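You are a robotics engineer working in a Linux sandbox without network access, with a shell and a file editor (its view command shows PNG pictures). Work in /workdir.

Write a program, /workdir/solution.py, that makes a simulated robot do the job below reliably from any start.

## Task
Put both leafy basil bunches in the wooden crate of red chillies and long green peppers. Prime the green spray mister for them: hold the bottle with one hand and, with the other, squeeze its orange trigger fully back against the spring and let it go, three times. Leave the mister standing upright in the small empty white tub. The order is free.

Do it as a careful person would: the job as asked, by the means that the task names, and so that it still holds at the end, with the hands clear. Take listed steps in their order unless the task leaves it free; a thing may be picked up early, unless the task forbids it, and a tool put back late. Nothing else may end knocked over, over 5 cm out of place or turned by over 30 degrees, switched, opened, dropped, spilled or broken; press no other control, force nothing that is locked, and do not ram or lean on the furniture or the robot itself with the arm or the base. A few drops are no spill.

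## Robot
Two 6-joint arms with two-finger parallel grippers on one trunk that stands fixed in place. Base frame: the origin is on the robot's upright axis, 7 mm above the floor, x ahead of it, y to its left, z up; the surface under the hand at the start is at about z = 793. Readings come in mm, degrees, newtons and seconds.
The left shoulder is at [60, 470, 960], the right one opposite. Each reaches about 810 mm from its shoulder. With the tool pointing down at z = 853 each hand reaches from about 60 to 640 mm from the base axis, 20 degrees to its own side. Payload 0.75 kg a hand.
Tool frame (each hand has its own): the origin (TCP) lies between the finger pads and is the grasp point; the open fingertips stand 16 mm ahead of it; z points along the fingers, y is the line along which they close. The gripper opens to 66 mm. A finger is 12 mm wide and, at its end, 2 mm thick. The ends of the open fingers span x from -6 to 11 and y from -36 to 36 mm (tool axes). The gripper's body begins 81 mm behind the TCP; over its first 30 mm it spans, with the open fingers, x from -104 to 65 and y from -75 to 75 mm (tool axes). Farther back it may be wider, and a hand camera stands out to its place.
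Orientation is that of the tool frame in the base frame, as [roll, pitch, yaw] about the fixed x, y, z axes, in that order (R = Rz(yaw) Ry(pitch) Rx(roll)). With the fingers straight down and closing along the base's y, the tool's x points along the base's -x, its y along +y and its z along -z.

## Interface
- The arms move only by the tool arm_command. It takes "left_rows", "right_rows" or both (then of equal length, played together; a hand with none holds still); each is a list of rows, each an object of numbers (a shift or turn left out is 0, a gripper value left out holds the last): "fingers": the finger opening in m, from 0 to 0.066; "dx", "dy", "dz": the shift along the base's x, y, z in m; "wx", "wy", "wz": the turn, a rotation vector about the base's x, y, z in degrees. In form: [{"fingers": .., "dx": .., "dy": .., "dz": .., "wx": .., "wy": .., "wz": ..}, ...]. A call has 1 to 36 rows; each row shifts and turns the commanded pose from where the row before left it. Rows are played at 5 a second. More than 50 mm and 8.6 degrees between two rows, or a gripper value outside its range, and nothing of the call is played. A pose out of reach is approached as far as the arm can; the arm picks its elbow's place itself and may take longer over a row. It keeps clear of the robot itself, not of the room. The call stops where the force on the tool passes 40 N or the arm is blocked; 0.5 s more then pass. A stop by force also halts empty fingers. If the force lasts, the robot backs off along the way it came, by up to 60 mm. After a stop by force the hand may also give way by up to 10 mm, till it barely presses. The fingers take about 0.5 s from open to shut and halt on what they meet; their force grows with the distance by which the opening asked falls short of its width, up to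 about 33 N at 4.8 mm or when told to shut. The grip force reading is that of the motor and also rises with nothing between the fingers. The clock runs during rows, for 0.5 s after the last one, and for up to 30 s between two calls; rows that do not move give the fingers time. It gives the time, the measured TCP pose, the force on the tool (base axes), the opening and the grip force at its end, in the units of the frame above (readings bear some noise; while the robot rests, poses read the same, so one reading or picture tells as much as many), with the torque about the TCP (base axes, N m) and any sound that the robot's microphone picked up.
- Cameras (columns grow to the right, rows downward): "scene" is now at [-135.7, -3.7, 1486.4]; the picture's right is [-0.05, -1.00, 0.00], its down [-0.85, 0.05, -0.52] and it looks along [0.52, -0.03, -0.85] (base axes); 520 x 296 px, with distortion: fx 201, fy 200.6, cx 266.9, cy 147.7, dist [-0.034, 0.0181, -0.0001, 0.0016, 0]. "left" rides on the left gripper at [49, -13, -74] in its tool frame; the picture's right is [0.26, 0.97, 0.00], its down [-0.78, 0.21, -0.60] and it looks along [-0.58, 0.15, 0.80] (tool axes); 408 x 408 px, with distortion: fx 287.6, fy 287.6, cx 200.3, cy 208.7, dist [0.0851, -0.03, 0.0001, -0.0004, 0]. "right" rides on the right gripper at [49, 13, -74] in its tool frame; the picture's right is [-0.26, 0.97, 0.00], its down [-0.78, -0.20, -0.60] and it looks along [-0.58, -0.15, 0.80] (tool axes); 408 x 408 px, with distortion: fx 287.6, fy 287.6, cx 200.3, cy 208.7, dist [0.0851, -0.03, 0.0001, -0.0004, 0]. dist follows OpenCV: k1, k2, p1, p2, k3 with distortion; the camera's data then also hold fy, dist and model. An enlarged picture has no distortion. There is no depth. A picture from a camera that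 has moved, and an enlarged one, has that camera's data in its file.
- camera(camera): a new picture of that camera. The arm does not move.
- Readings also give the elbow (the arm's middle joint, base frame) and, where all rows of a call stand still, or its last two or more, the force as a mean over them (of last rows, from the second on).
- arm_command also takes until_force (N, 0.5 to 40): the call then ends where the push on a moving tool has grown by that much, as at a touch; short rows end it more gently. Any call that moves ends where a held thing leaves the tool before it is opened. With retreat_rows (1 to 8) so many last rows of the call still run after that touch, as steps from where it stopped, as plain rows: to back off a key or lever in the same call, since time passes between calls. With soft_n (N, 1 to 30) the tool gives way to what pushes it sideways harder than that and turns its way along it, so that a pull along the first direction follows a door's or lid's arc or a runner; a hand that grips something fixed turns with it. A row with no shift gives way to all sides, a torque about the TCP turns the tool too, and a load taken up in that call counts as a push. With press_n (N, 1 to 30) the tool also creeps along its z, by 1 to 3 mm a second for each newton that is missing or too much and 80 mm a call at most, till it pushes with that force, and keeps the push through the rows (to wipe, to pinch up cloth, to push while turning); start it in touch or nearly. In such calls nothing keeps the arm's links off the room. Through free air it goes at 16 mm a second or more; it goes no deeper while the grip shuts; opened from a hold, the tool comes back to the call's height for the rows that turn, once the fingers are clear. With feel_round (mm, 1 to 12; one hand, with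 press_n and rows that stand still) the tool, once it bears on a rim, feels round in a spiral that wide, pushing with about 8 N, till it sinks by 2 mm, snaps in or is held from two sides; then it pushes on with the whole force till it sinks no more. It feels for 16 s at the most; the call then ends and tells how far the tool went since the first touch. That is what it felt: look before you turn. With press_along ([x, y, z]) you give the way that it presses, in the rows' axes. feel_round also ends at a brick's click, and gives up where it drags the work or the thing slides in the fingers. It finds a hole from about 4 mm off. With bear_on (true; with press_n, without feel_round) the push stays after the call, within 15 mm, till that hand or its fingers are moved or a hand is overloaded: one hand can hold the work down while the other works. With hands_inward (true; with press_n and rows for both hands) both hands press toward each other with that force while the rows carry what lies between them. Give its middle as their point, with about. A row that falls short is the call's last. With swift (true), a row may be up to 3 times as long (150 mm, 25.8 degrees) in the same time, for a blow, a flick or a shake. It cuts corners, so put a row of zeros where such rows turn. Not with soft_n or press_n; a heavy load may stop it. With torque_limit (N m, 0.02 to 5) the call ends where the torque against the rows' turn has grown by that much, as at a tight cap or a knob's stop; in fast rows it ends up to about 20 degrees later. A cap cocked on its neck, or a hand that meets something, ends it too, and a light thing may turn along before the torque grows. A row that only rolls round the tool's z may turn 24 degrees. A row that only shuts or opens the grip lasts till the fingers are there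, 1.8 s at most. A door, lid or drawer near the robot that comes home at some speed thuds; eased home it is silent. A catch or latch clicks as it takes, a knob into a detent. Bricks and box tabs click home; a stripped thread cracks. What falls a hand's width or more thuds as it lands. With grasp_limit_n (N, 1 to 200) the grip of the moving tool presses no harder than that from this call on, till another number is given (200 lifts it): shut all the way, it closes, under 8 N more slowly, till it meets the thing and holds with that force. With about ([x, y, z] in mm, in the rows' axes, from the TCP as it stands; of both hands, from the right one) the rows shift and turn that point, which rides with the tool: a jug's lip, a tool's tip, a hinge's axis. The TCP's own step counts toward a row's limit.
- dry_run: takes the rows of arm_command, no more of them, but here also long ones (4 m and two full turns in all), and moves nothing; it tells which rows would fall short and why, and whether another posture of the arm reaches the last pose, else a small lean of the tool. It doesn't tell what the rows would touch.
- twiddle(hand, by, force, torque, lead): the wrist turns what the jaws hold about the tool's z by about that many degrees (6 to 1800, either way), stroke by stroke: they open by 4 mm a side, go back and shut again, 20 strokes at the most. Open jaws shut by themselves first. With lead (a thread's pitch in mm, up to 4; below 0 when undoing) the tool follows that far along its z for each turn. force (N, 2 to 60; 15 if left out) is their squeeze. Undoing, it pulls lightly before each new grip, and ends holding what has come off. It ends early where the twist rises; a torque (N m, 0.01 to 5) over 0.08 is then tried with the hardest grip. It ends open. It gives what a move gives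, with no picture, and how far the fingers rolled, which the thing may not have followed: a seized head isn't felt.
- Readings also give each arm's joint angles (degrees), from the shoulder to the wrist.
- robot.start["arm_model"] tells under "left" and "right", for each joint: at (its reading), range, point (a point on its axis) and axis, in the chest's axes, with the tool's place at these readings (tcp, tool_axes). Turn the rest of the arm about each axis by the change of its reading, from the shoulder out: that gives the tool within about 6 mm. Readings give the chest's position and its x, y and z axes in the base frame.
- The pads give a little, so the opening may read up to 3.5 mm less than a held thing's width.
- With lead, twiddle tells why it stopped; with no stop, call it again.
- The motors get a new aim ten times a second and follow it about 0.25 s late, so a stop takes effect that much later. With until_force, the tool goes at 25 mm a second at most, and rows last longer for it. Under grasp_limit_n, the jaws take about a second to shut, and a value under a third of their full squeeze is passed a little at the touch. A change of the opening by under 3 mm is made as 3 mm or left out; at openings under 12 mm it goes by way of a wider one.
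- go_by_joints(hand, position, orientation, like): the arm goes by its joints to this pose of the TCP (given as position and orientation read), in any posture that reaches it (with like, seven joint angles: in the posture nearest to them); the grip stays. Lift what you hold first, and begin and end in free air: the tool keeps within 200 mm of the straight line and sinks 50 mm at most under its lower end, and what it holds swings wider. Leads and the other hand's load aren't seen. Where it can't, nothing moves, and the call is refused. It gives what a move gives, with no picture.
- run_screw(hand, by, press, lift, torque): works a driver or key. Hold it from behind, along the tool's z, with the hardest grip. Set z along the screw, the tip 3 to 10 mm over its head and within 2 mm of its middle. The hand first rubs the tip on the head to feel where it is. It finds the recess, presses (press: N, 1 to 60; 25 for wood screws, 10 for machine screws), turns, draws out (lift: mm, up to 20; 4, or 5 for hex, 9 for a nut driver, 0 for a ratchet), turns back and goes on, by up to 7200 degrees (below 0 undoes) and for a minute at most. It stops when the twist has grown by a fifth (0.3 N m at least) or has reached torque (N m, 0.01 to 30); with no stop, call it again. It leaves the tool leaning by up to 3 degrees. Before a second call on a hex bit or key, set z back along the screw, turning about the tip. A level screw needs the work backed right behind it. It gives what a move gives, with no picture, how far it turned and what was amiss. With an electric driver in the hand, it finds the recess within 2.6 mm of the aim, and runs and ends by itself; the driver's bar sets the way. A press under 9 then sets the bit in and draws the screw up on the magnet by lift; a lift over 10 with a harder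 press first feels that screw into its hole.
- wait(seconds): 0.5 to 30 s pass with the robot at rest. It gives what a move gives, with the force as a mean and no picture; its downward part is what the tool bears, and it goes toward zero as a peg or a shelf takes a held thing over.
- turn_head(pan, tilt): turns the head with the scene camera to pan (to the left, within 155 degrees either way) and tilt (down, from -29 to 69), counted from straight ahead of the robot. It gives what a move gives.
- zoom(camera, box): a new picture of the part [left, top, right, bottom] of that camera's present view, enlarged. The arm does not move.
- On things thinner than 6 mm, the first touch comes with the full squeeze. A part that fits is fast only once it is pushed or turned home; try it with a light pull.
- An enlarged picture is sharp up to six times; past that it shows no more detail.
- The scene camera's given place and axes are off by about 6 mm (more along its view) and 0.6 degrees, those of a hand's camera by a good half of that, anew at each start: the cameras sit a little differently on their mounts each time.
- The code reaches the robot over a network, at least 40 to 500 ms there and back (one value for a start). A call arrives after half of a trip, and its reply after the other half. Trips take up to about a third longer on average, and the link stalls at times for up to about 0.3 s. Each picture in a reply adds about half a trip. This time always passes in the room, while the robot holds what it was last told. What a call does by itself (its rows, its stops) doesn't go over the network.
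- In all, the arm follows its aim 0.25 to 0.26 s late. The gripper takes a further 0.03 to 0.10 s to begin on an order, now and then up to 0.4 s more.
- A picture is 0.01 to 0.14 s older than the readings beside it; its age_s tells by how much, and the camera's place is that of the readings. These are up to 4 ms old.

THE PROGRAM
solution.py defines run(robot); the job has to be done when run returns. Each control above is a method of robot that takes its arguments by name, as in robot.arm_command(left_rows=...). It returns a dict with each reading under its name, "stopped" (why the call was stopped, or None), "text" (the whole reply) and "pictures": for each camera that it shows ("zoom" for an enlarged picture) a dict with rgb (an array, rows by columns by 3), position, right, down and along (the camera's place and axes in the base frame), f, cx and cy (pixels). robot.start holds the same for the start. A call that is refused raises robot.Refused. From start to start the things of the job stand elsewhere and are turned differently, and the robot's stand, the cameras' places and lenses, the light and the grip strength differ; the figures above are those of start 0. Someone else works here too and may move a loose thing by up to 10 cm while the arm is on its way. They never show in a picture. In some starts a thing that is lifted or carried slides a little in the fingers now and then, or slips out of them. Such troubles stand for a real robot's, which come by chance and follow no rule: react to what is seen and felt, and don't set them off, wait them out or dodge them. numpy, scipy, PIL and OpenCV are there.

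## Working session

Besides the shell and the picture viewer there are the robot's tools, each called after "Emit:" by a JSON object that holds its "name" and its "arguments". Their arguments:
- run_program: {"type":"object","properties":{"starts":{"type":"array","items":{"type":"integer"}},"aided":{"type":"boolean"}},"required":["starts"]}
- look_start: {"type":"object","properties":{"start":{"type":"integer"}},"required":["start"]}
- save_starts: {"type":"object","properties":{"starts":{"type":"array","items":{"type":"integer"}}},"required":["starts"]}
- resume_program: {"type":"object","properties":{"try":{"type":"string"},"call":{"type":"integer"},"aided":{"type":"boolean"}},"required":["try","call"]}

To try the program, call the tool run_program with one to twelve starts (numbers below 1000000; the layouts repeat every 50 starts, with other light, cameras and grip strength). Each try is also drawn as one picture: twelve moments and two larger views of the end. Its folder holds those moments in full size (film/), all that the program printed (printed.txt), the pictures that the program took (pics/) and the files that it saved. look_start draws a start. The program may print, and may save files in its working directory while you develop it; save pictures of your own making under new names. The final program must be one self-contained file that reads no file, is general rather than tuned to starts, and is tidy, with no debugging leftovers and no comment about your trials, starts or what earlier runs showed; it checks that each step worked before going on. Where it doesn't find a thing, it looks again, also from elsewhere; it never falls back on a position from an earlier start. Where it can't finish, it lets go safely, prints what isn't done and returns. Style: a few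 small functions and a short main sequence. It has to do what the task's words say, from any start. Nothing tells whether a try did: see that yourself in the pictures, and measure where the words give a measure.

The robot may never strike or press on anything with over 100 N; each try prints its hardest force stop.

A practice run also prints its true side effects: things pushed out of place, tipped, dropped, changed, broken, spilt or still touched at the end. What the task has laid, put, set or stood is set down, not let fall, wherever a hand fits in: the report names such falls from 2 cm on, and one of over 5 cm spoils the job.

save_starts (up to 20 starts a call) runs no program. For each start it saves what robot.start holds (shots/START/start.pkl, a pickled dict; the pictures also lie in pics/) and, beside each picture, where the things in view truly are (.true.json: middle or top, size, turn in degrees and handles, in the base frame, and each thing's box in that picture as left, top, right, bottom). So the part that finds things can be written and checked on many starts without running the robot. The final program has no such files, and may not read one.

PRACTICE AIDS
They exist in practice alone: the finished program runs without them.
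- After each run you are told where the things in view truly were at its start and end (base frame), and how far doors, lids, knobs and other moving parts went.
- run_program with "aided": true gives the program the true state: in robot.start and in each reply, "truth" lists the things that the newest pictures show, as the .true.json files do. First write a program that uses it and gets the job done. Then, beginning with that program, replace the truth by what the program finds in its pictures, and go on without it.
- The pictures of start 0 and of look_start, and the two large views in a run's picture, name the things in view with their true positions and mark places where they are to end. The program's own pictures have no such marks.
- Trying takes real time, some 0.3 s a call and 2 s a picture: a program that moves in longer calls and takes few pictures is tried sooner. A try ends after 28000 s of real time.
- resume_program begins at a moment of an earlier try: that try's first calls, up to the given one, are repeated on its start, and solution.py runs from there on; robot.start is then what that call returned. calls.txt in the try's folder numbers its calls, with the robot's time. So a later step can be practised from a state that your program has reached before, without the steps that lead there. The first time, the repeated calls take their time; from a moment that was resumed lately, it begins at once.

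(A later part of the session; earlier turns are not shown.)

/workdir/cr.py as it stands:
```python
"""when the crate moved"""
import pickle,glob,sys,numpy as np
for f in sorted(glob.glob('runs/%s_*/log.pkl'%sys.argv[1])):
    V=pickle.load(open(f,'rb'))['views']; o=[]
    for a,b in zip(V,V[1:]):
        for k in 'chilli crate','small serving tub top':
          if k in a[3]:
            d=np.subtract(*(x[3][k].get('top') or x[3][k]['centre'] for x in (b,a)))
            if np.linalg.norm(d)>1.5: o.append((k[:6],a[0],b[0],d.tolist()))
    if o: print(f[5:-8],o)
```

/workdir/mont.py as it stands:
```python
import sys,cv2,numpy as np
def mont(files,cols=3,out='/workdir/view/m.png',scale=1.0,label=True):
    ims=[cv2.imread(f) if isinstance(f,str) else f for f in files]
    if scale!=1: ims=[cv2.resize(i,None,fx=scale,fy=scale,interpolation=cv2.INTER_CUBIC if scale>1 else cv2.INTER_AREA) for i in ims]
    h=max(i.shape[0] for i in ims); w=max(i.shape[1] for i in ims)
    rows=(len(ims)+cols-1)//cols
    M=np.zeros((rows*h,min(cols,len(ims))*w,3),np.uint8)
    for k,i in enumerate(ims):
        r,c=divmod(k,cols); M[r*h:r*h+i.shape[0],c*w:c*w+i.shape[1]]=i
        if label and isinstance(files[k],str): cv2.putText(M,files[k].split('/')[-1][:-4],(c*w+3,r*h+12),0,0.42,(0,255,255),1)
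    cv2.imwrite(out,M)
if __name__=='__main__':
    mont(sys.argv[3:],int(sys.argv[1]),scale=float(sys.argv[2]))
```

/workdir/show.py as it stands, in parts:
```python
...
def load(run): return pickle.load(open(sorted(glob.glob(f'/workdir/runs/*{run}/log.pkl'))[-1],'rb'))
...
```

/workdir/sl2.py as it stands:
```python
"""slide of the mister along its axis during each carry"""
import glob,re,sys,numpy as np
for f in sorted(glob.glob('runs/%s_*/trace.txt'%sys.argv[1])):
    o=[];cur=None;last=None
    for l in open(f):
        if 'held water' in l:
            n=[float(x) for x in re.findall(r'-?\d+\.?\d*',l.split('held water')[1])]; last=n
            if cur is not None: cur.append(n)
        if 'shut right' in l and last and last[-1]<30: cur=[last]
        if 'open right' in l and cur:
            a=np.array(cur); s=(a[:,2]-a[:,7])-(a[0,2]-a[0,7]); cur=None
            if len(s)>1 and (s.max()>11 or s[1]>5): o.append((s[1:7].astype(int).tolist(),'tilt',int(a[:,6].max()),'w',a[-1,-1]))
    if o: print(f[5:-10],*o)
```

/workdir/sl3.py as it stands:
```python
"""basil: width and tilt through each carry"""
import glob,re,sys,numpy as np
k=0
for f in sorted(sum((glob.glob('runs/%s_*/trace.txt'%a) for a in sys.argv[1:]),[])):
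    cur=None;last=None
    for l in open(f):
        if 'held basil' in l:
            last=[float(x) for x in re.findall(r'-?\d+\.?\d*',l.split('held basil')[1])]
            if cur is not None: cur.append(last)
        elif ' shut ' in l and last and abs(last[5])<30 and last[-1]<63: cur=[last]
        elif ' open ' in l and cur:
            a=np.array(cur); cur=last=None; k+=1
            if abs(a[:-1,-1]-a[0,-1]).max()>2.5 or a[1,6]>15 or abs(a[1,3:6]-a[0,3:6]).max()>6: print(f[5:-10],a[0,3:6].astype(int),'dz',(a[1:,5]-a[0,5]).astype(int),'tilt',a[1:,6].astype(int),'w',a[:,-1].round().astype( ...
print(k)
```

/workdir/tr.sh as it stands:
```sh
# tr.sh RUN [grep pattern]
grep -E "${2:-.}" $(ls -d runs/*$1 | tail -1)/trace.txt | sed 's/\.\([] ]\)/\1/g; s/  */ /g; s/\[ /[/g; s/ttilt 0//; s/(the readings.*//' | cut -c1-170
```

Emit:
{"name": "run_program", "arguments": {"starts": [119,127,151,152,154,155,161,162,163,167,168,175], "aided": true}}

```text
start 119: the program ran to its end; ended at 520 s after 273 calls; force stops 0; side effects: none; picture: runs/044_start119/film.png
truly, at the start (base frame, mm): basil bunch middle [308.0, -20.0, 827.0], turned 0.0 degrees; chilli crate middle [359.0, 230.0, 832.0], turned -90.0 degrees; basil bunch middle [288.0, -178.0, 820.0], turned 16.0 degrees; water mister middle [264.0, -301.0, 904.0], turned 65.0 degrees; water mister trigger middle [251.0, -329.0, 971.0], turned to -0.0 degrees (shut 0.0, open 20.0); small serving tub top [450.0, -170.0, 794.0], turned -90.0 degrees; red chilli middle [363.0, 123.0, 819.0], turned -175.0 degrees; red chilli middle [313.0, 119.0, 804.0], turned 6.0 degrees; red chilli middle [338.0, 150.0, 803.0], turned -177.0 degrees; red chilli middle [346.0, 132.0, 806.0],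 turned -169.0 degrees; red chilli middle [355.0, 97.0, 802.0], turned -17.0 degrees; red chilli middle [280.0, 159.0, 804.0], turned 108.0 degrees; yellow oxheart tomato middle [514.0, 101.0, 930.0], turned -78.0 degrees; red chilli middle [264.0, 157.0, 802.0], turned 99.0 degrees; red chilli middle [363.0, 161.0, 820.0], turned -169.0 degrees; long green pepper middle [322.0, 248.0, 843.0], turned 85.0 degrees
truly, at the end (base frame, mm): basil bunch middle [400.0, 169.0, 877.0], turned 102.0 degrees; chilli crate middle [359.0, 230.0, 832.0], turned -90.0 degrees; basil bunch middle [316.0, 160.0, 866.0], turned 105.0 degrees; water mister middle [444.0, -162.0, 907.0], turned -90.0 degrees; water mister trigger middle [444.0, -132.0, 975.0], turned to -0.0 degrees (shut 0.0, open 20.0); small serving tub top [450.0, -170.0, 794.0], turned -90.0 degrees; long green pepper middle [270.0, 315.0, 850.0], turned -99.0 degrees; orange tomato middle [531.0, 395.0, 900.0], turned -78.0 degrees; long green pepper middle [279.0, 291.0, 859.0], turned -109.0 degrees; long green pepper middle [358.0, 358.0, 827.0], turned 0.0 degrees; long green pepper middle [328.0, 286.0, 866.0], turned 96.0 degrees; long green pepper middle [303.0, 288.0, 850.0], turned -99.0 degrees; long green pepper middle [328.0, 369.0, 804.0], turned -9.0 degrees; long green pepper middle [374.0, 382.0, 804.0], turned -15.0 degrees; long green pepper middle [297.0, 298.0, 834.0], turned -105.0 degrees; long green pepper middle [368.0, 324.0, 822.0], turned 29.0 degrees
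truly, parts that move: water mister trigger turns from 0 (shut) to 20 (open) degrees: -0 at the start, -0 to 20 on the way, -0 at the end
Looking again: stopped in row 8 (left hand): the held thing left the tool; the commanded pose is now the measured one
Looking again: stopped in row 8 (right hand): the held thing left the tool; the commanded pose is now the measured one
Done.

start 127: the program ran to its end; ended at 219 s after 97 calls; force stops 1, the hardest at 40 N; side effects: none; picture: runs/044_start127/film.png
truly, at the start (base frame, mm): basil bunch middle [289.0, -102.0, 840.0], turned 1.0 degrees; chilli crate middle [338.0, 148.0, 845.0], turned -89.0 degrees; basil bunch middle [291.0, -203.0, 832.0], turned -92.0 degrees; water mister middle [347.0, -430.0, 916.0], turned -8.0 degrees; water mister trigger middle [316.0, -426.0, 984.0], turned to -0.0 degrees (shut 0.0, open 20.0); small serving tub top [433.0, -251.0, 807.0], turned -89.0 degrees; yellow plum tomato middle [599.0, 426.0, 934.0], turned 24.0 degrees; orange tomato middle [508.0, 315.0, 913.0], turned -78.0 degrees; yellow plum tomato middle [631.0, 401.0, 953.0], turned 91.0 degrees; yellow plum tomato middle [598.0, 355.0, 932.0], turned -32.0 degrees; yellow plum tomato middle [614.0, 392.0, 914.0], turned 153.0 degrees; yellow plum tomato middle [603.0, 422.0, 891.0], turned 3.0 degrees; orange tomato middle [582.0, 270.0, 960.0], turned -67.0 degrees; yellow plum tomato middle [593.0, 381.0, 889.0], turned 74.0 degrees; yellow plum tomato middle [644.0, 335.0, 955.0], turned -133.0 degrees; small tomato punnet middle [623.0, 381.0, 909.0], turned -100.0 degrees
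truly, at the end (base frame, mm): basil bunch middle [362.0, -151.0, 840.0], turned 3.0 degrees; chilli crate middle [338.0, 148.0, 845.0], turned -89.0 degrees; basil bunch middle [290.0, -229.0, 832.0], turned -93.0 degrees; water mister middle [347.0, -430.0, 916.0], turned -8.0 degrees; water mister trigger middle [316.0, -426.0, 984.0], turned to -0.0 degrees (shut 0.0, open 20.0); small serving tub top [433.0, -251.0, 807.0], turned -89.0 degrees; pink beef tomato middle [422.0, -73.0, 840.0], turned -80.0 degrees; red chilli middle [335.0, 15.0, 814.0], turned -17.0 degrees; red chilli middle [388.0, 26.0, 817.0], turned 173.0 degrees; red chilli middle [343.0, 41.0, 832.0], turned -174.0 degrees; red chilli middle [293.0, 36.0, 816.0], turned 6.0 degrees; red chilli middle [326.0, 50.0, 819.0], turned -168.0 degrees; red chilli middle [397.0, 46.0, 815.0], turned 171.0 degrees; red chilli middle [318.0, 68.0, 816.0], turned -177.0 degrees; small serving tub middle [433.0, -251.0, 831.0], turned -89.0 degrees; red chilli middle [400.0, 61.0, 854.0], turned -150.0 degrees
truly, parts that move: water mister trigger turns from 0 (shut) to 20 (open) degrees: -0 at the start, -0 to -0 on the way, -0 at the end
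Looking again: the left arm is held back
Looking again: the left arm is held back
Looking again: the left arm is held back
Looking again: the left arm is held back
Looking again: the left arm is held back
Not done: both basil bunches in the crate, three squeezes of the trigger, the mister upright in the tub

start 151: the program ran to its end; ended at 381 s after 213 calls; force stops 0; side effects: none; picture: runs/044_start151/film.png
truly, at the start (base frame, mm): basil bunch middle [391.0, 13.0, 839.0], turned -3.0 degrees; chilli crate middle [459.0, 258.0, 844.0], turned -93.0 degrees; basil bunch middle [387.0, -76.0, 831.0], turned -3.0 degrees; water mister middle [372.0, -163.0, 915.0], turned -21.0 degrees; water mister trigger middle [343.0, -152.0, 983.0], turned to -0.0 degrees (shut 0.0, open 20.0); small serving tub top [540.0, -250.0, 806.0], turned 174.0 degrees; red chilli middle [375.0, 193.0, 816.0], turned 104.0 degrees; red chilli middle [405.0, 151.0, 815.0], turned 2.0 degrees; red chilli middle [433.0, 180.0, 815.0], turned 179.0 degrees; red chilli middle [440.0, 162.0, 818.0], turned -172.0 degrees; red chilli middle [456.0, 152.0, 831.0], turned -178.0 degrees; long green pepper middle [423.0, 279.0, 854.0], turned 81.0 degrees; small serving tub middle [540.0, -250.0, 830.0], turned 174.0 degrees; long green pepper middle [383.0, 325.0, 871.0], turned -113.0 degrees; red chilli middle [458.0, 190.0, 831.0], turned -173.0 degrees; long green pepper middle [384.0, 292.0, 827.0], turned 82.0 degrees
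truly, at the end (base frame, mm): basil bunch middle [497.0, 181.0, 890.0], turned 95.0 degrees; chilli crate middle [458.0, 258.0, 844.0], turned -93.0 degrees; basil bunch middle [409.0, 189.0, 865.0], turned 118.0 degrees; water mister middle [545.0, -251.0, 919.0], turned 173.0 degrees; water mister trigger middle [576.0, -255.0, 987.0], turned to -0.0 degrees (shut 0.0, open 20.0); long green pepper middle [372.0, 350.0, 859.0], turned -106.0 degrees; long green pepper middle [384.0, 325.0, 865.0], turned -113.0 degrees; long green pepper middle [408.0, 319.0, 861.0], turned -102.0 degrees; long green pepper middle [431.0, 313.0, 876.0], turned 90.0 degrees; long green pepper middle [403.0, 329.0, 844.0], turned -106.0 degrees; long green pepper middle [437.0, 399.0, 816.0], turned -12.0 degrees; long green pepper middle [467.0, 386.0, 838.0], turned -3.0 degrees; long green pepper middle [425.0, 360.0, 819.0], turned -43.0 degrees; long green pepper middle [483.0, 409.0, 816.0], turned -19.0 degrees; long green pepper middle [458.0, 282.0, 871.0], turned 94.0 degrees; long green pepper middle [474.0, 350.0, 833.0], turned 27.0 degrees
truly, parts that move: water mister trigger turns from 0 (shut) to 20 (open) degrees: -0 at the start, -0 to 20 on the way, -0 at the end
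Done.

start 152: the program ran to its end; ended at 470 s after 222 calls; force stops 0; side effects: none; picture: runs/044_start152/film.png
truly, at the start (base frame, mm): basil bunch middle [333.0, 70.0, 835.0], turned -3.0 degrees; chilli crate middle [396.0, 316.0, 840.0], turned -92.0 degrees; basil bunch middle [295.0, -30.0, 827.0], turned -154.0 degrees; water mister middle [339.0, -161.0, 911.0], turned -68.0 degrees; water mister trigger middle [328.0, -133.0, 979.0], turned to -0.0 degrees (shut 0.0, open 20.0); small serving tub top [467.0, -88.0, 802.0], turned -93.0 degrees; small serving tub middle [467.0, -88.0, 826.0], turned -93.0 degrees; red chilli middle [395.0, 209.0, 827.0], turned -177.0 degrees; red chilli middle [345.0, 208.0, 811.0], turned 3.0 degrees; red chilli middle [372.0, 237.0, 811.0], turned 180.0 degrees; yellow oxheart tomato middle [544.0, 181.0, 937.0], turned -80.0 degrees; long green pepper middle [360.0, 336.0, 850.0], turned 82.0 degrees; long green pepper middle [398.0, 346.0, 869.0], turned 97.0 degrees; red chilli middle [314.0, 250.0, 811.0], turned 105.0 degrees; red chilli middle [379.0, 219.0, 814.0], turned -172.0 degrees; red chilli middle [298.0, 248.0, 809.0], turned 96.0 degrees
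truly, at the end (base frame, mm): basil bunch middle [439.0, 227.0, 882.0], turned 107.0 degrees; chilli crate middle [396.0, 313.0, 840.0], turned -92.0 degrees; basil bunch middle [353.0, 241.0, 867.0], turned 124.0 degrees; water mister middle [470.0, -79.0, 915.0], turned -94.0 degrees; water mister trigger middle [472.0, -49.0, 983.0], turned to -0.0 degrees (shut 0.0, open 20.0); small serving tub top [467.0, -88.0, 802.0], turned -93.0 degrees; long green pepper middle [310.0, 402.0, 857.0], turned -101.0 degrees; long green pepper middle [320.0, 377.0, 865.0], turned -112.0 degrees; long green pepper middle [367.0, 369.0, 873.0], turned 93.0 degrees; long green pepper middle [343.0, 373.0, 857.0], turned -101.0 degrees; long green pepper middle [337.0, 383.0, 841.0], turned -107.0 degrees; long green pepper middle [401.0, 441.0, 834.0], turned -2.0 degrees; long green pepper middle [396.0, 339.0, 867.0], turned 94.0 degrees; long green pepper middle [371.0, 453.0, 812.0], turned -11.0 degrees; long green pepper middle [360.0, 414.0, 815.0], turned -42.0 degrees; long green pepper middle [384.0, 341.0, 852.0], turned 82.0 degrees
truly, parts that move: water mister trigger turns from 0 (shut) to 20 (open) degrees: -0 at the start, -0 to 20 on the way, -0 at the end
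Looking again: the basil is not where it was
Done.

start 154: the program ran to its end; ended at 435 s after 222 calls; force stops 0; side effects: none; picture: runs/044_start154/film.png
truly, at the start (base frame, mm): basil bunch middle [319.0, -3.0, 836.0], turned 1.0 degrees; chilli crate middle [366.0, 248.0, 841.0], turned -89.0 degrees; basil bunch middle [283.0, -108.0, 828.0], turned -81.0 degrees; water mister middle [405.0, -295.0, 912.0], turned 158.0 degrees; water mister trigger middle [434.0, -307.0, 980.0], turned to -0.0 degrees (shut 0.0, open 20.0); small serving tub top [463.0, -151.0, 803.0], turned -89.0 degrees; red chilli middle [372.0, 141.0, 828.0], turned -174.0 degrees; red chilli middle [347.0, 167.0, 812.0], turned -177.0 degrees; red chilli middle [355.0, 150.0, 815.0], turned -168.0 degrees; red chilli middle [364.0, 115.0, 810.0], turned -17.0 degrees; red chilli middle [288.0, 176.0, 813.0], turned 109.0 degrees; red chilli middle [273.0, 173.0, 811.0], turned 100.0 degrees; yellow oxheart tomato middle [523.0, 122.0, 938.0], turned -77.0 degrees; red chilli middle [371.0, 179.0, 828.0], turned -168.0 degrees; red chilli middle [417.0, 126.0, 813.0], turned 174.0 degrees; red chilli middle [429.0, 161.0, 850.0], turned -150.0 degrees
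truly, at the end (base frame, mm): basil bunch middle [416.0, 179.0, 886.0], turned 93.0 degrees; chilli crate middle [366.0, 247.0, 841.0], turned -89.0 degrees; basil bunch middle [331.0, 166.0, 893.0], turned -86.0 degrees; water mister middle [460.0, -140.0, 916.0], turned -88.0 degrees; water mister trigger middle [459.0, -109.0, 984.0], turned to -0.0 degrees (shut 0.0, open 20.0); small serving tub top [464.0, -151.0, 803.0], turned -89.0 degrees; long green pepper middle [276.0, 332.0, 858.0], turned -98.0 degrees; long green pepper middle [287.0, 308.0, 866.0], turned -109.0 degrees; long green pepper middle [334.0, 302.0, 874.0], turned 96.0 degrees; long green pepper middle [364.0, 376.0, 836.0], turned 1.0 degrees; long green pepper middle [310.0, 305.0, 858.0], turned -98.0 degrees; orange tomato middle [536.0, 415.0, 909.0], turned -78.0 degrees; long green pepper middle [334.0, 386.0, 813.0], turned -8.0 degrees; long green pepper middle [379.0, 400.0, 813.0], turned -14.0 degrees; long green pepper middle [304.0, 314.0, 842.0], turned -104.0 degrees; long green pepper middle [374.0, 341.0, 830.0], turned 31.0 degrees
truly, parts that move: water mister trigger turns from 0 (shut) to 20 (open) degrees: -0 at the start, -0 to 20 on the way, -0 at the end
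Looking again: stopped in row 8 (right hand): the held thing left the tool; the commanded pose is now the measured one
Done.

start 155: the program ran to its end; ended at 445 s after 210 calls; force stops 0; side effects: none; picture: runs/044_start155/film.png
truly, at the start (base frame, mm): basil bunch middle [378.0, 69.0, 832.0], turned 5.0 degrees; chilli crate middle [408.0, 322.0, 837.0], turned -85.0 degrees; basil bunch middle [386.0, -20.0, 824.0], turned 5.0 degrees; water mister middle [458.0, -258.0, 908.0], turned -146.0 degrees; water mister trigger middle [484.0, -240.0, 976.0], turned to -0.0 degrees (shut 0.0, open 20.0); small serving tub top [532.0, -68.0, 799.0], turned -85.0 degrees; red chilli middle [335.0, 245.0, 808.0], turned 113.0 degrees; red chilli middle [394.0, 241.0, 807.0], turned -173.0 degrees; red chilli middle [421.0, 216.0, 824.0], turned -170.0 degrees; red chilli middle [403.0, 224.0, 810.0], turned -164.0 degrees; red chilli middle [418.0, 254.0, 824.0], turned -164.0 degrees; pink beef tomato middle [508.0, 108.0, 832.0], turned -76.0 degrees; yellow oxheart tomato middle [573.0, 208.0, 934.0], turned -73.0 degrees; long green pepper middle [370.0, 337.0, 847.0], turned 90.0 degrees; red chilli middle [467.0, 205.0, 809.0], turned 178.0 degrees; red chilli middle [476.0, 241.0, 846.0], turned -146.0 degrees
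truly, at the end (base frame, mm): basil bunch middle [463.0, 238.0, 876.0], turned 124.0 degrees; chilli crate middle [408.0, 322.0, 837.0], turned -85.0 degrees; basil bunch middle [370.0, 249.0, 869.0], turned 104.0 degrees; water mister middle [533.0, -58.0, 912.0], turned -93.0 degrees; water mister trigger middle [535.0, -28.0, 980.0], turned to -0.0 degrees (shut 0.0, open 20.0); small serving tub top [532.0, -68.0, 798.0], turned -85.0 degrees; long green pepper middle [311.0, 399.0, 854.0], turned -94.0 degrees; long green pepper middle [323.0, 376.0, 863.0], turned -104.0 degrees; long green pepper middle [372.0, 377.0, 870.0], turned 100.0 degrees; long green pepper middle [347.0, 376.0, 854.0], turned -93.0 degrees; long green pepper middle [341.0, 385.0, 838.0], turned -99.0 degrees; long green pepper middle [396.0, 450.0, 832.0], turned 6.0 degrees; long green pepper middle [404.0, 351.0, 864.0], turned 102.0 degrees; long green pepper middle [365.0, 458.0, 809.0], turned -4.0 degrees; long green pepper middle [359.0, 418.0, 812.0], turned -35.0 degrees; long green pepper middle [392.0, 350.0, 850.0], turned 90.0 degrees
truly, parts that move: water mister trigger turns from 0 (shut) to 20 (open) degrees: -0 at the start, -0 to 20 on the way, -0 at the end
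Done.

start 161: the program ran to its end; ended at 433 s after 197 calls; force stops 0; side effects: none; picture: runs/044_start161/film.png
truly, at the start (base frame, mm): basil bunch middle [373.0, 84.0, 830.0], turned 6.0 degrees; chilli crate middle [400.0, 337.0, 834.0], turned -84.0 degrees; basil bunch middle [382.0, -5.0, 822.0], turned 6.0 degrees; water mister middle [425.0, -134.0, 906.0], turned -68.0 degrees; water mister trigger middle [414.0, -106.0, 974.0], turned to -0.0 degrees (shut 0.0, open 20.0); small serving tub top [528.0, -53.0, 796.0], turned -84.0 degrees; long green pepper middle [398.0, 367.0, 863.0], turned 105.0 degrees; long green pepper middle [362.0, 351.0, 845.0], turned 90.0 degrees; red chilli middle [414.0, 231.0, 822.0], turned -169.0 degrees; long green pepper middle [363.0, 391.0, 868.0], turned 100.0 degrees; red chilli middle [411.0, 269.0, 822.0], turned -164.0 degrees; red chilli middle [387.0, 255.0, 805.0], turned -172.0 degrees; red chilli middle [365.0, 222.0, 806.0], turned 11.0 degrees; red chilli middle [397.0, 239.0, 808.0], turned -163.0 degrees; yellow oxheart tomato middle [566.0, 224.0, 932.0], turned -72.0 degrees; red chilli middle [328.0, 259.0, 806.0], turned 113.0 degrees
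truly, at the end (base frame, mm): basil bunch middle [455.0, 270.0, 879.0], turned 103.0 degrees; chilli crate middle [400.0, 337.0, 834.0], turned -84.0 degrees; basil bunch middle [367.0, 263.0, 868.0], turned 107.0 degrees; water mister middle [534.0, -45.0, 909.0], turned -93.0 degrees; water mister trigger middle [536.0, -14.0, 977.0], turned to -0.0 degrees (shut 0.0, open 20.0); small serving tub top [528.0, -53.0, 796.0], turned -84.0 degrees; long green pepper middle [304.0, 414.0, 852.0], turned -93.0 degrees; long green pepper middle [315.0, 390.0, 861.0], turned -104.0 degrees; long green pepper middle [364.0, 390.0, 868.0], turned 100.0 degrees; long green pepper middle [339.0, 390.0, 852.0], turned -93.0 degrees; long green pepper middle [332.0, 399.0, 836.0], turned -100.0 degrees; long green pepper middle [388.0, 465.0, 829.0], turned 5.0 degrees; long green pepper middle [396.0, 365.0, 862.0], turned 102.0 degrees; long green pepper middle [357.0, 473.0, 806.0], turned -3.0 degrees; long green pepper middle [384.0, 364.0, 847.0], turned 91.0 degrees; long green pepper middle [405.0, 373.0, 846.0], turned -89.0 degrees
truly, parts that move: water mister trigger turns from 0 (shut) to 20 (open) degrees: -0 at the start, -0 to 20 on the way, -0 at the end
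Done.

start 162: the program ran to its end; ended at 436 s after 226 calls; force stops 0; side effects: none; picture: runs/044_start162/film.png
truly, at the start (base frame, mm): basil bunch middle [366.0, 116.0, 837.0], turned -5.0 degrees; chilli crate middle [439.0, 360.0, 842.0], turned -95.0 degrees; basil bunch middle [344.0, -75.0, 830.0], turned 112.0 degrees; water mister middle [357.0, -218.0, 913.0], turned -151.0 degrees; water mister trigger middle [384.0, -203.0, 981.0], turned to -0.0 degrees (shut 0.0, open 20.0); small serving tub top [495.0, -58.0, 804.0], turned -102.0 degrees; small serving tub middle [495.0, -58.0, 829.0], turned -102.0 degrees; red chilli middle [434.0, 253.0, 829.0], turned -180.0 degrees; red chilli middle [354.0, 296.0, 814.0], turned 103.0 degrees; red chilli middle [418.0, 264.0, 816.0], turned -174.0 degrees; red chilli middle [412.0, 282.0, 813.0], turned 178.0 degrees; pink beef tomato middle [501.0, 132.0, 837.0], turned -86.0 degrees; yellow oxheart tomato middle [582.0, 218.0, 940.0], turned -83.0 degrees; pickling cucumber middle [629.0, -78.0, 950.0], turned 89.0 degrees; yellow oxheart tomato middle [599.0, 129.0, 925.0], turned -80.0 degrees; red chilli middle [437.0, 291.0, 830.0], turned -174.0 degrees
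truly, at the end (base frame, mm): basil bunch middle [489.0, 281.0, 884.0], turned 88.0 degrees; chilli crate middle [439.0, 359.0, 842.0], turned -95.0 degrees; basil bunch middle [401.0, 282.0, 895.0], turned 87.0 degrees; water mister middle [498.0, -47.0, 917.0], turned -100.0 degrees; water mister trigger middle [504.0, -17.0, 985.0], turned to -0.0 degrees (shut 0.0, open 20.0); small serving tub top [495.0, -58.0, 804.0], turned -102.0 degrees; long green pepper middle [357.0, 452.0, 860.0], turned -104.0 degrees; long green pepper middle [366.0, 427.0, 866.0], turned -115.0 degrees; long green pepper middle [413.0, 416.0, 875.0], turned 90.0 degrees; long green pepper middle [390.0, 422.0, 859.0], turned -104.0 degrees; long green pepper middle [384.0, 432.0, 843.0], turned -110.0 degrees; long green pepper middle [440.0, 385.0, 870.0], turned 93.0 degrees; long green pepper middle [345.0, 400.0, 827.0], turned 85.0 degrees; long green pepper middle [405.0, 378.0, 852.0], turned 79.0 degrees; long green pepper middle [429.0, 387.0, 854.0], turned 80.0 degrees; long green pepper middle [450.0, 487.0, 837.0], turned -4.0 degrees
truly, parts that move: water mister trigger turns from 0 (shut) to 20 (open) degrees: -0 at the start, -0 to 20 on the way, -0 at the end
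Looking again: stopped in row 10 (right hand): the held thing left the tool; the commanded pose is now the measured one
Done.

start 163: the program ran to its end; ended at 425 s after 205 calls; force stops 0; side effects: none; picture: runs/044_start163/film.png
truly, at the start (base frame, mm): basil bunch middle [347.0, 55.0, 838.0], turned -3.0 degrees; chilli crate middle [414.0, 301.0, 843.0], turned -93.0 degrees; basil bunch middle [346.0, -81.0, 830.0], turned 157.0 degrees; water mister middle [442.0, -252.0, 914.0], turned 92.0 degrees; water mister trigger middle [443.0, -283.0, 982.0], turned to -0.0 degrees (shut 0.0, open 20.0); small serving tub top [480.0, -104.0, 805.0], turned -93.0 degrees; red chilli middle [412.0, 194.0, 830.0], turned -178.0 degrees; red chilli middle [331.0, 236.0, 814.0], turned 104.0 degrees; red chilli middle [395.0, 205.0, 816.0], turned -172.0 degrees; red chilli middle [389.0, 223.0, 813.0], turned 179.0 degrees; pink beef tomato middle [482.0, 75.0, 838.0], turned -84.0 degrees; red chilli middle [414.0, 233.0, 830.0], turned -173.0 degrees; yellow oxheart tomato middle [561.0, 164.0, 940.0], turned -81.0 degrees; red chilli middle [470.0, 210.0, 852.0], turned -154.0 degrees; red chilli middle [446.0, 223.0, 816.0], turned 164.0 degrees; long green pepper middle [379.0, 322.0, 853.0], turned 81.0 degrees
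truly, at the end (base frame, mm): basil bunch middle [464.0, 217.0, 883.0], turned 94.0 degrees; chilli crate middle [414.0, 301.0, 843.0], turned -93.0 degrees; basil bunch middle [371.0, 226.0, 870.0], turned 128.0 degrees; water mister middle [482.0, -96.0, 918.0], turned -94.0 degrees; water mister trigger middle [484.0, -65.0, 986.0], turned to -0.0 degrees (shut 0.0, open 20.0); small serving tub top [480.0, -103.0, 804.0], turned -93.0 degrees; long green pepper middle [328.0, 393.0, 858.0], turned -105.0 degrees; long green pepper middle [339.0, 370.0, 856.0], turned -113.0 degrees; long green pepper middle [381.0, 357.0, 876.0], turned 92.0 degrees; long green pepper middle [365.0, 362.0, 858.0], turned -105.0 degrees; long green pepper middle [358.0, 373.0, 842.0], turned -106.0 degrees; long green pepper middle [423.0, 429.0, 837.0], turned -4.0 degrees; long green pepper middle [393.0, 442.0, 815.0], turned -12.0 degrees; long green pepper middle [417.0, 328.0, 871.0], turned 95.0 degrees; long green pepper middle [380.0, 403.0, 817.0], turned -43.0 degrees; long green pepper middle [319.0, 339.0, 827.0], turned 86.0 degrees
truly, parts that move: water mister trigger turns from 0 (shut) to 20 (open) degrees: -0 at the start, -0 to 20 on the way, -0 at the end
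Done.

start 167: the program ran to its end; ended at 377 s after 205 calls; force stops 0; side effects: none; picture: runs/044_start167/film.png
truly, at the start (base frame, mm): basil bunch middle [307.0, -86.0, 831.0], turned 1.0 degrees; chilli crate middle [356.0, 164.0, 836.0], turned -89.0 degrees; basil bunch middle [272.0, -193.0, 823.0], turned 54.0 degrees; water mister middle [331.0, -392.0, 907.0], turned -116.0 degrees; water mister trigger middle [344.0, -364.0, 975.0], turned to -0.0 degrees (shut 0.0, open 20.0); small serving tub top [450.0, -235.0, 798.0], turned -89.0 degrees; orange tomato middle [526.0, 331.0, 904.0], turned -78.0 degrees; yellow plum tomato middle [616.0, 442.0, 925.0], turned 24.0 degrees; pickling cucumber middle [606.0, -329.0, 924.0], turned -64.0 degrees; pickling cucumber middle [586.0, -252.0, 944.0], turned 95.0 degrees; pickling cucumber middle [599.0, -339.0, 896.0], turned -80.0 degrees; yellow plum tomato middle [616.0, 371.0, 923.0], turned -32.0 degrees; yellow plum tomato middle [649.0, 417.0, 944.0], turned 91.0 degrees; pickling cucumber middle [632.0, -318.0, 934.0], turned 115.0 degrees; yellow plum tomato middle [632.0, 408.0, 904.0], turned 153.0 degrees; yellow plum tomato middle [621.0, 438.0, 882.0], turned 3.0 degrees
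truly, at the end (base frame, mm): basil bunch middle [410.0, 82.0, 878.0], turned 103.0 degrees; chilli crate middle [355.0, 163.0, 836.0], turned -89.0 degrees; basil bunch middle [321.0, 90.0, 870.0], turned 96.0 degrees; water mister middle [449.0, -228.0, 911.0], turned -89.0 degrees; water mister trigger middle [448.0, -197.0, 979.0], turned to -0.0 degrees (shut 0.0, open 20.0); small serving tub top [450.0, -235.0, 798.0], turned -89.0 degrees; orange tomato middle [526.0, 331.0, 904.0], turned -78.0 degrees; long green pepper middle [265.0, 248.0, 853.0], turned -98.0 degrees; long green pepper middle [354.0, 292.0, 831.0], turned 1.0 degrees; long green pepper middle [368.0, 316.0, 808.0], turned -15.0 degrees; long green pepper middle [323.0, 303.0, 808.0], turned -8.0 degrees; long green pepper middle [275.0, 224.0, 862.0], turned -109.0 degrees; yellow plum tomato middle [616.0, 442.0, 925.0], turned 24.0 degrees; long green pepper middle [323.0, 220.0, 869.0], turned 96.0 degrees; long green pepper middle [299.0, 222.0, 854.0], turned -98.0 degrees; long green pepper middle [363.0, 257.0, 825.0], turned 30.0 degrees
truly, parts that move: water mister trigger turns from 0 (shut) to 20 (open) degrees: -0 at the start, -0 to 20 on the way, -0 at the end
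Done.

start 168: the program ran to its end; ended at 423 s after 225 calls; force stops 0; side effects: none; picture: runs/044_start168/film.png
truly, at the start (base frame, mm): basil bunch middle [346.0, 16.0, 831.0], turned 4.0 degrees; chilli crate middle [380.0, 268.0, 835.0], turned -86.0 degrees; basil bunch middle [362.0, -116.0, 823.0], turned 16.0 degrees; water mister middle [451.0, -286.0, 907.0], turned -79.0 degrees; water mister trigger middle [445.0, -256.0, 975.0], turned to -0.0 degrees (shut 0.0, open 20.0); small serving tub top [506.0, -133.0, 797.0], turned 94.0 degrees; red chilli middle [342.0, 154.0, 807.0], turned 10.0 degrees; red chilli middle [306.0, 192.0, 807.0], turned 112.0 degrees; red chilli middle [365.0, 187.0, 806.0], turned -173.0 degrees; red chilli middle [392.0, 162.0, 823.0], turned -171.0 degrees; red chilli middle [374.0, 170.0, 809.0], turned -165.0 degrees; red chilli middle [385.0, 135.0, 805.0], turned -14.0 degrees; red chilli middle [389.0, 200.0, 823.0], turned -165.0 degrees; long green pepper middle [342.0, 284.0, 846.0], turned 89.0 degrees; small serving tub middle [506.0, -133.0, 822.0], turned 94.0 degrees; red chilli middle [437.0, 149.0, 808.0], turned 177.0 degrees
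truly, at the end (base frame, mm): basil bunch middle [344.0, 188.0, 867.0], turned 135.0 degrees; chilli crate middle [380.0, 268.0, 835.0], turned -86.0 degrees; basil bunch middle [409.0, 211.0, 869.0], turned 122.0 degrees; water mister middle [504.0, -123.0, 910.0], turned -85.0 degrees; water mister trigger middle [501.0, -93.0, 978.0], turned to -0.0 degrees (shut 0.0, open 20.0); small serving tub top [506.0, -133.0, 797.0], turned 94.0 degrees; long green pepper middle [283.0, 347.0, 850.0], turned -98.0 degrees; long green pepper middle [297.0, 326.0, 849.0], turned -106.0 degrees; long green pepper middle [371.0, 396.0, 830.0], turned 4.0 degrees; long green pepper middle [325.0, 321.0, 850.0], turned -105.0 degrees; long green pepper middle [346.0, 304.0, 863.0], turned 84.0 degrees; long green pepper middle [340.0, 405.0, 807.0], turned -5.0 degrees; orange tomato middle [541.0, 444.0, 904.0], turned -74.0 degrees; long green pepper middle [315.0, 331.0, 835.0], turned -99.0 degrees; long green pepper middle [384.0, 421.0, 807.0], turned -11.0 degrees; long green pepper middle [333.0, 365.0, 810.0], turned -36.0 degrees
truly, parts that move: water mister trigger turns from 0 (shut) to 20 (open) degrees: -0 at the start, -0 to 20 on the way, -0 at the end
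Done.

start 175: the program ran to its end; ended at 393 s after 200 calls; force stops 0; side effects: none; picture: runs/044_start175/film.png
truly, at the start (base frame, mm): basil bunch middle [332.0, 107.0, 834.0], turned 3.0 degrees; chilli crate middle [373.0, 358.0, 839.0], turned -87.0 degrees; basil bunch middle [337.0, 17.0, 827.0], turned 3.0 degrees; water mister middle [327.0, -179.0, 911.0], turned 25.0 degrees; water mister trigger middle [299.0, -192.0, 978.0], turned to -0.0 degrees (shut 0.0, open 20.0); small serving tub top [509.0, -53.0, 801.0], turned -94.0 degrees; yellow oxheart tomato middle [533.0, 236.0, 937.0], turned -75.0 degrees; red chilli middle [381.0, 251.0, 826.0], turned -172.0 degrees; red chilli middle [331.0, 245.0, 811.0], turned 8.0 degrees; red chilli middle [355.0, 277.0, 810.0], turned -175.0 degrees; red chilli middle [364.0, 260.0, 813.0], turned -166.0 degrees; red chilli middle [374.0, 225.0, 809.0], turned -15.0 degrees; red chilli middle [297.0, 284.0, 811.0], turned 110.0 degrees; red chilli middle [380.0, 290.0, 827.0], turned -167.0 degrees; red chilli middle [281.0, 281.0, 809.0], turned 102.0 degrees; red chilli middle [437.0, 273.0, 848.0], turned -148.0 degrees
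truly, at the end (base frame, mm): basil bunch middle [423.0, 281.0, 885.0], turned 101.0 degrees; chilli crate middle [373.0, 355.0, 839.0], turned -87.0 degrees; basil bunch middle [331.0, 280.0, 861.0], turned 129.0 degrees; water mister middle [511.0, -41.0, 914.0], turned -96.0 degrees; water mister trigger middle [514.0, -11.0, 982.0], turned to -0.0 degrees (shut 0.0, open 20.0); small serving tub top [509.0, -53.0, 801.0], turned -94.0 degrees; long green pepper middle [291.0, 413.0, 863.0], turned -107.0 degrees; long green pepper middle [280.0, 436.0, 856.0], turned -96.0 degrees; long green pepper middle [340.0, 407.0, 872.0], turned 97.0 degrees; long green pepper middle [315.0, 410.0, 856.0], turned -96.0 degrees; long green pepper middle [309.0, 420.0, 839.0], turned -100.0 degrees; long green pepper middle [370.0, 379.0, 866.0], turned 99.0 degrees; long green pepper middle [367.0, 483.0, 834.0], turned 3.0 degrees; long green pepper middle [380.0, 390.0, 851.0], turned -92.0 degrees; long green pepper middle [359.0, 382.0, 851.0], turned 88.0 degrees; long green pepper middle [337.0, 369.0, 848.0], turned 87.0 degrees
truly, parts that move: water mister trigger turns from 0 (shut) to 20 (open) degrees: -0 at the start, -0 to 20 on the way, -0 at the end
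Done.
```

```bash
cd /workdir && sh tr.sh 044_start127 | grep -v "fit \(crate\|tub\|tomato\|mister\)" | sed -n 4,60p; cat mv.py; python3 cr.py 044; python3 sl2.py 044; python3 sl3.py 044; python3 show.py 044_start127 9 11 12 13 15 16
```

```text
[30 72s] calibrate [0.6, -0.4, 0.0, -1.2, 1.1, 0.7] [-1.0, 0.1, 0.2, -0.5, 0.3, -2.7] [-0 -20 0] level err -3
[31 72s] basil v9 | [285 -195 801] -100 ERR [-8 -6] -8 112 | [269 -109 801] -1 ERR [-20 -6] -2 113
[32 72s] count_packed [963 198] 0 level 801
[32 72s] move_basil
[35 87s] basil v11 | [270 -105 801] -4 ERR [-19 -2] -5 113
[38 90s] basil v12 | [271 -105 801] -6 ERR [-19 -2] -7 113
[44 99s] PRINT Looking again: the left arm is held back
[46 102s] PRINT Looking again: the left arm is held back
[54 117s] basil v13 | [285 -195 801] -101 ERR [-8 -6] -9 112 | [281 -113 801] -0 ERR [-21 -6] -1 113
[55 117s] count_packed [945 198] 0 level 801
[55 117s] move_basil
[58 140s] basil v15 | [286 -107 801] 171 ERR [-16 -1] 170 113
[61 144s] basil v16 | [286 -105 801] 170 ERR [-16 2] 169 113
[67 153s] PRINT Looking again: the left arm is held back
[69 156s] PRINT Looking again: the left arm is held back
[77 170s] basil v17 | [287 -199 801] -98 ERR [-11 -5] -5 112 | [307 -126 801] 1 ERR [-21 -5] -2 113
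[78 170s] count_packed [954 198] 0 level 801
[78 170s] move_basil
[81 195s] basil v19 | [316 -127 801] 133 ERR [-13 -6] 130 113
[85 200s] basil v20 | [318 -127 801] -47 ERR [-11 -7] -50 113
[94 213s] !! [] stopped in row 3 (left hand): the force on the tool passed its limit at 40 N 
[95 216s] PRINT Looking again: the left arm is held back
[97 219s] PRINT Not done: both basil bunches in the crate, three squeezes of the trigger, the mister upright in the tub
[97 219s] END cpu 52
import sys
from show import *
np.set_printoptions(precision=1,suppress=True,linewidth=220)
L=load(sys.argv[1]); a,b=int(sys.argv[2]),int(sys.argv[3])
for m in L['moves']:
    n,side,p0,g,p1,q0,qg,q1,h0,h1,st,w=m[:12]
    if a<=n<=b: print(n,side[0],'d',(g[0]-p0[0]).round(),'err',p1[0]-g[0],'qerr',q1-qg,'h',''.join('+' if x>.5 else '-' if x<-.5 else '0' for x in h1),'bend %.0f'%q1[2],*(['F %.0f'%np.linalg.norm(m[12])] if len(m)>12 else []))
044_start152 [('chilli', 81, 102, [0.0, -3.0, 0.0])]
044_start175 [('chilli', 65, 85, [0.0, -3.0, 0.0])]
044_start119 ([1, 3, 13, 13, 13, 13], 'tilt', 3, 'w', np.float64(23.7))
044_start154 ([46], 'tilt', 0, 'w', np.float64(0.0)) ([18, 16, 17, 17, 18, 17], 'tilt', 1, 'w', np.float64(23.7))
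044_start162 ([67], 'tilt', 0, 'w', np.float64(0.0))
044_start119 [ -7  10 -13] dz [72] tilt [0] w [50 30]
044_start119 [-1 -3 -5] dz [79] tilt [0] w [55 38]
26
```

View /workdir/view/m.png

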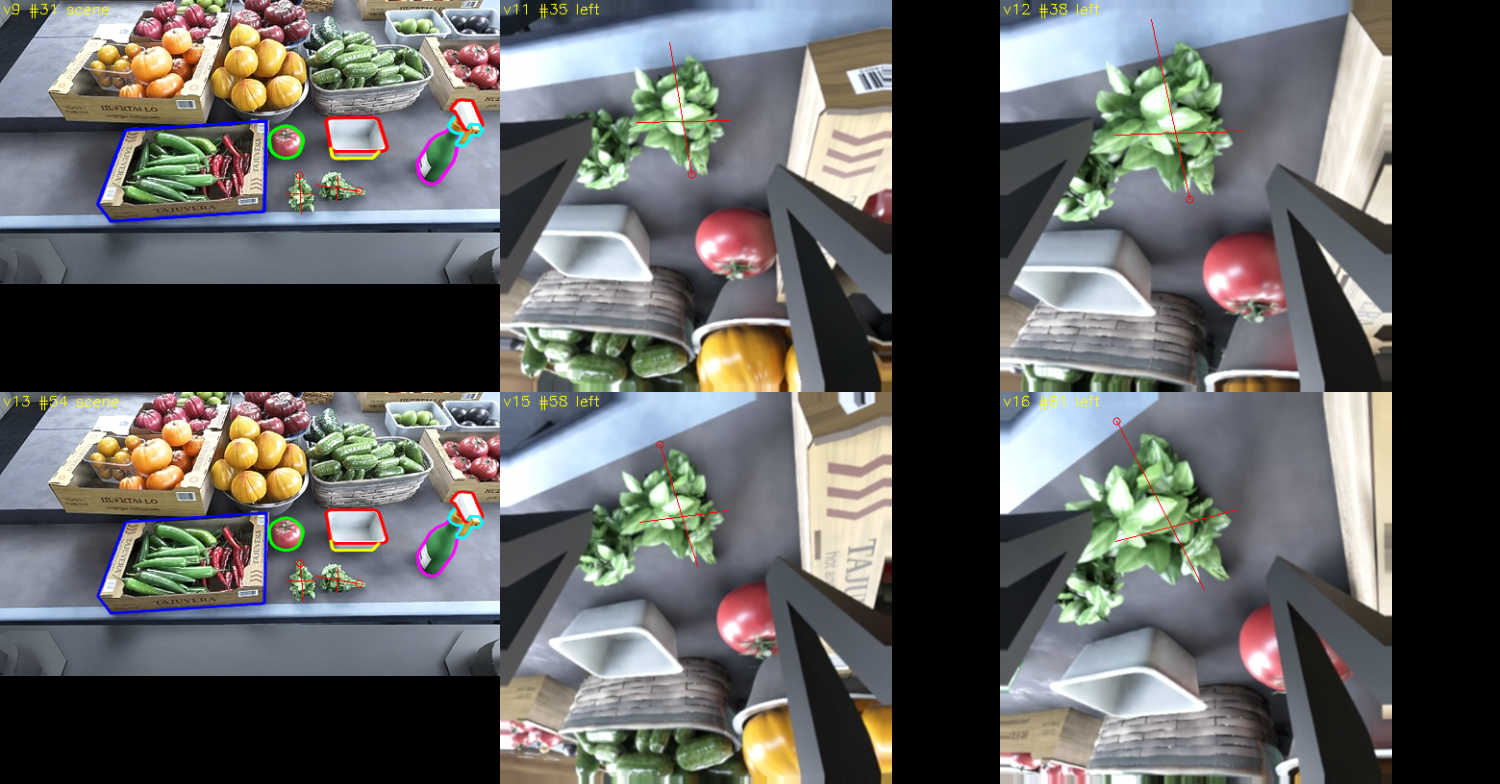

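```bash
cd /workdir && python3 - <<'E'
from show import *
np.set_printoptions(precision=0,suppress=True,linewidth=220)
L=load('044_start127')
for m in L['moves']:
    n,side,p0,g,p1,q0,qg,q1,h0,h1,st,w=m[:12]
    if 36<=n<=50 or 62<=n<=72 or 88<=n<=97: print(n,'goal',g[0],'err',p1[0]-g[0],'q',q1,'qerr',(q1-qg).round(1).tolist(),'F',np.array(m[12]),'cmd-q',(np.array(m[14])-q1).round(1).tolist()[:3])
E
sed -n 40,47p runs/044_start127/calls.txt | cut -c1-200
```

```text
36 goal [251. -79. 896.] err [-1.  1. -2.] q [-73.  52.  50.   7.  65. -47.] qerr [-0.1, 0.1, 0.2, 0.1, 0.0, -0.0] F [-8. 24. -1.] cmd-q [0.1, 0.7, -1.2]
37 goal [251. -79. 896.] err [-0. -1.  1.] q [-73.  52.  49.   7.  65. -47.] qerr [-0.1, 0.1, -0.2, 0.1, -0.0, 0.0] F [-3. 10. -6.] cmd-q [0.2, -0.8, -1.0]
39 goal [276. -95. 883.] err [-1.  0.  7.] q [-71.  57.  41.   6.  67. -42.] qerr [-0.0, -1.0, 0.7, -0.1, -0.3, 0.0] F [-10.  26.   2.] cmd-q [0.2, 1.7, -1.7]
40 goal [276. -95. 883.] err [ 1. -1.  6.] q [-71.  58.  41.   5.  67. -42.] qerr [0.2, -0.5, -0.1, -0.5, -0.1, 0.5] F [-11.  24.   3.] cmd-q [0.1, 2.1, -1.5]
41 goal [276. -95. 883.] err [ 1. -1.  5.] q [-71.  58.  40.   5.  68. -42.] qerr [0.1, -0.2, -0.4, -0.2, 0.3, 0.1] F [-9. 21. 10.] cmd-q [-0.3, 2.4, -0.4]
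42 goal [276. -95. 883.] err [ 2. -3.  4.] q [-71.  58.  40.   6.  67. -43.] qerr [-0.1, -0.2, -0.2, 0.5, -0.6, -0.4] F [  5. -18.  20.] cmd-q [-0.2, 2.6, -0.2]
43 goal [ 280. -100.  872.] err [-1. -2. 15.] q [-71.  58.  40.   6.  65. -43.] qerr [-0.2, -1.6, 0.3, -0.0, -0.2, -0.2] F [-8. 20. 19.] cmd-q [0.2, 4.1, -1.2]
44 goal [ 280. -100.  872.] err [-0. -3. 14.] q [-71.  58.  40.   6.  65. -43.] qerr [0.0, -1.3, 0.0, -0.5, -0.3, -0.0] F [-10.  25.  23.] cmd-q [0.2, 5.4, -1.2]
45 goal [276. -98. 905.] err [  2.   2. -17.] q [-71.  58.  40.   6.  67. -43.] qerr [0.1, 1.9, -0.6, 0.3, 0.4, -0.1] F [  6. -17.  12.] cmd-q [-0.2, 1.4, 0.1]
46 goal [276. -98. 905.] err [  0.   4. -16.] q [-71.  57.  41.   6.  67. -43.] qerr [0.1, 1.3, 0.3, 0.2, 0.2, -0.2] F [  9. -25.   8.] cmd-q [-0.3, 0.1, -0.3]
47 goal [274. -91. 903.] err [ -1.   4. -13.] q [-71.  57.  42.   6.  68. -43.] qerr [0.1, 0.8, 0.8, -0.1, -0.0, 0.2] F [  9. -23.   1.] cmd-q [-0.3, -0.7, -1.1]
48 goal [274. -91. 903.] err [-0.  1. -5.] q [-71.  56.  41.   6.  69. -43.] qerr [-0.1, 0.7, -0.4, 0.2, 0.8, 0.2] F [-2. 10. -8.] cmd-q [-0.3, -1.4, -1.4]
49 goal [271. -88. 918.] err [ 0.  0. -2.] q [-71.  54.  42.   6.  70. -43.] qerr [-0.0, -0.0, 0.4, 0.2, -0.3, 0.1] F [ 10. -29.  -0.] cmd-q [-0.3, -1.4, -1.0]
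50 goal [269. -85. 932.] err [-0. -1. -2.] q [-71.  53.  41.   6.  72. -43.] qerr [-0.0, 0.5, -0.5, -0.1, 0.4, -0.3] F [-1.  5. -9.] cmd-q [-0.2, -1.9, -1.2]
62 goal [293. -95. 882.] err [-3. -1.  6.] q [-69.  59.  39.   4.  68. -24.] qerr [-0.2, -0.8, 0.4, -0.3, -0.2, -0.0] F [-11.  28.   1.] cmd-q [0.0, 1.6, -1.9]
63 goal [293. -95. 882.] err [-2. -2.  5.] q [-69.  59.  38.   4.  68. -24.] qerr [-0.1, -0.5, 0.1, -0.3, -0.2, 0.1] F [-12.  24.   6.] cmd-q [0.2, 2.1, -2.0]
64 goal [293. -95. 882.] err [-1. -3.  4.] q [-69.  59.  38.   4.  67. -23.] qerr [-0.1, -0.3, -0.1, -0.2, -0.3, 0.2] F [-2. -1. 12.] cmd-q [0.3, 2.4, -1.9]
65 goal [293. -95. 882.] err [-0. -2.  4.] q [-69.  59.  38.   4.  67. -24.] qerr [-0.1, -0.2, -0.1, -0.0, -0.2, -0.4] F [-7. 11. 12.] cmd-q [0.4, 2.6, -1.0]
66 goal [295. -99. 870.] err [ 2. -1. 14.] q [-69.  60.  37.   4.  67. -23.] qerr [0.1, -1.0, -0.6, 0.1, 0.7, 0.6] F [-12.  24.  18.] cmd-q [0.3, 3.6, -1.1]
67 goal [295. -99. 870.] err [ 3. -4. 12.] q [-69.  60.  37.   4.  66. -24.] qerr [0.1, -0.9, -0.3, 0.1, -0.7, -0.2] F [  7. -18.  33.] cmd-q [-0.0, 4.5, -0.1]
68 goal [ 296. -100.  897.] err [ -4.   2. -17.] q [-69.  60.  38.   4.  67. -25.] qerr [-0.2, 1.3, 0.4, -0.1, -0.1, -0.4] F [  7. -24.  11.] cmd-q [0.1, 1.1, -0.5]
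69 goal [ 296. -100.  897.] err [  2.   8. -16.] q [-68.  60.  38.   4.  68. -24.] qerr [0.3, 1.4, -0.0, 0.4, 1.4, 0.4] F [-4.  9. -1.] cmd-q [0.1, -0.3, -1.2]
70 goal [296. -89. 895.] err [  2.   1. -15.] q [-68.  59.  39.   5.  68. -24.] qerr [0.2, 1.1, 0.8, 0.2, -1.3, 0.2] F [ 12. -30.  -2.] cmd-q [-0.4, -1.4, -1.3]
71 goal [296. -89. 895.] err [-1.  1. -2.] q [-68.  58.  38.   4.  70. -24.] qerr [0.0, 0.4, -0.5, -0.2, 0.8, -0.3] F [-2.  6. -9.] cmd-q [-0.4, -1.8, -1.5]
72 goal [293. -86. 910.] err [ 0. -0.  3.] q [-69.  56.  38.   4.  71. -24.] qerr [0.0, -0.2, -0.2, 0.1, 0.1, -0.0] F [ 11. -26.  -0.] cmd-q [-0.4, -1.7, -0.7]
88 goal [ 322. -100.  879.] err [ 0. -3.  4.] q [-69.  57.  45.  12.  54. -38.] qerr [-0.1, -0.0, -0.5, 0.3, -0.2, -0.0] F [  4. -14.  15.] cmd-q [0.2, 1.5, -0.1]
89 goal [ 322. -100.  879.] err [-1. -1.  2.] q [-68.  57.  46.  12.  55. -38.] qerr [-0.0, -0.1, -0.2, -0.2, -0.0, -0.4] F [-2. -3.  9.] cmd-q [0.2, 1.6, 0.1]
90 goal [ 326. -105.  867.] err [-0. -0. 12.] q [-68.  58.  44.  12.  54. -38.] qerr [-0.1, -1.4, 0.4, 0.1, 0.1, -0.2] F [-10.  21.  14.] cmd-q [0.3, 2.9, -1.0]
91 goal [ 326. -105.  867.] err [ 2. -2. 11.] q [-68.  58.  44.  12.  53. -38.] qerr [0.0, -1.0, 0.1, 0.2, -0.5, -0.2] F [-12.  26.  18.] cmd-q [0.3, 3.9, -1.2]
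92 goal [ 326. -105.  867.] err [ 2. -3. 11.] q [-68.  59.  44.  12.  54. -38.] qerr [0.1, -0.7, -0.4, -0.0, -0.1, -0.2] F [-9. 18. 21.] cmd-q [0.2, 4.7, -0.7]
93 goal [ 326. -105.  867.] err [ 2. -3. 11.] q [-68.  59.  43.  12.  54. -38.] qerr [0.1, -0.6, -0.6, -0.2, -0.1, -0.2] F [  3. -10.  31.] cmd-q [-0.1, 5.3, 0.6]
94 goal [ 330. -110.  853.] err [-2. -1. 26.] q [-68.  59.  43.  11.  54. -38.] qerr [-0.1, -2.9, 0.8, -0.3, 0.4, -0.0] F [-1.  3.  0.] cmd-q [-0.6, 0.4, -0.0]
95 goal [ 330. -110.  853.] err [ 1. -6. 25.] q [-68.  60.  42.  12.  53. -38.] qerr [-0.1, -2.1, 0.0, 0.3, -0.9, -0.4] F [-11.  22.  13.] cmd-q [-0.3, 3.6, -0.4]
96 goal [ 327. -111.  891.] err [ -3.   4. -17.] q [-68.  59.  44.  12.  54. -39.] qerr [-0.1, 1.5, -0.0, -0.1, 0.8, -0.2] F [  9. -25.   4.] cmd-q [-0.5, 0.0, 0.3]
97 goal [ 327. -111.  891.] err [  1.   4. -14.] q [-68.  58.  45.  12.  53. -38.] qerr [0.3, 1.0, 0.4, -0.1, -0.1, 0.4] F [ 11. -30.  -1.] cmd-q [-0.5, -1.0, -0.2]
40 93.6 s arm_command
41 94.7 s arm_command
42 95.8 s arm_command
43 97.2 s arm_command
44 98.6 s arm_command
45 100.4 s arm_command
46 102.0 s arm_command
47 103.4 s arm_command
```

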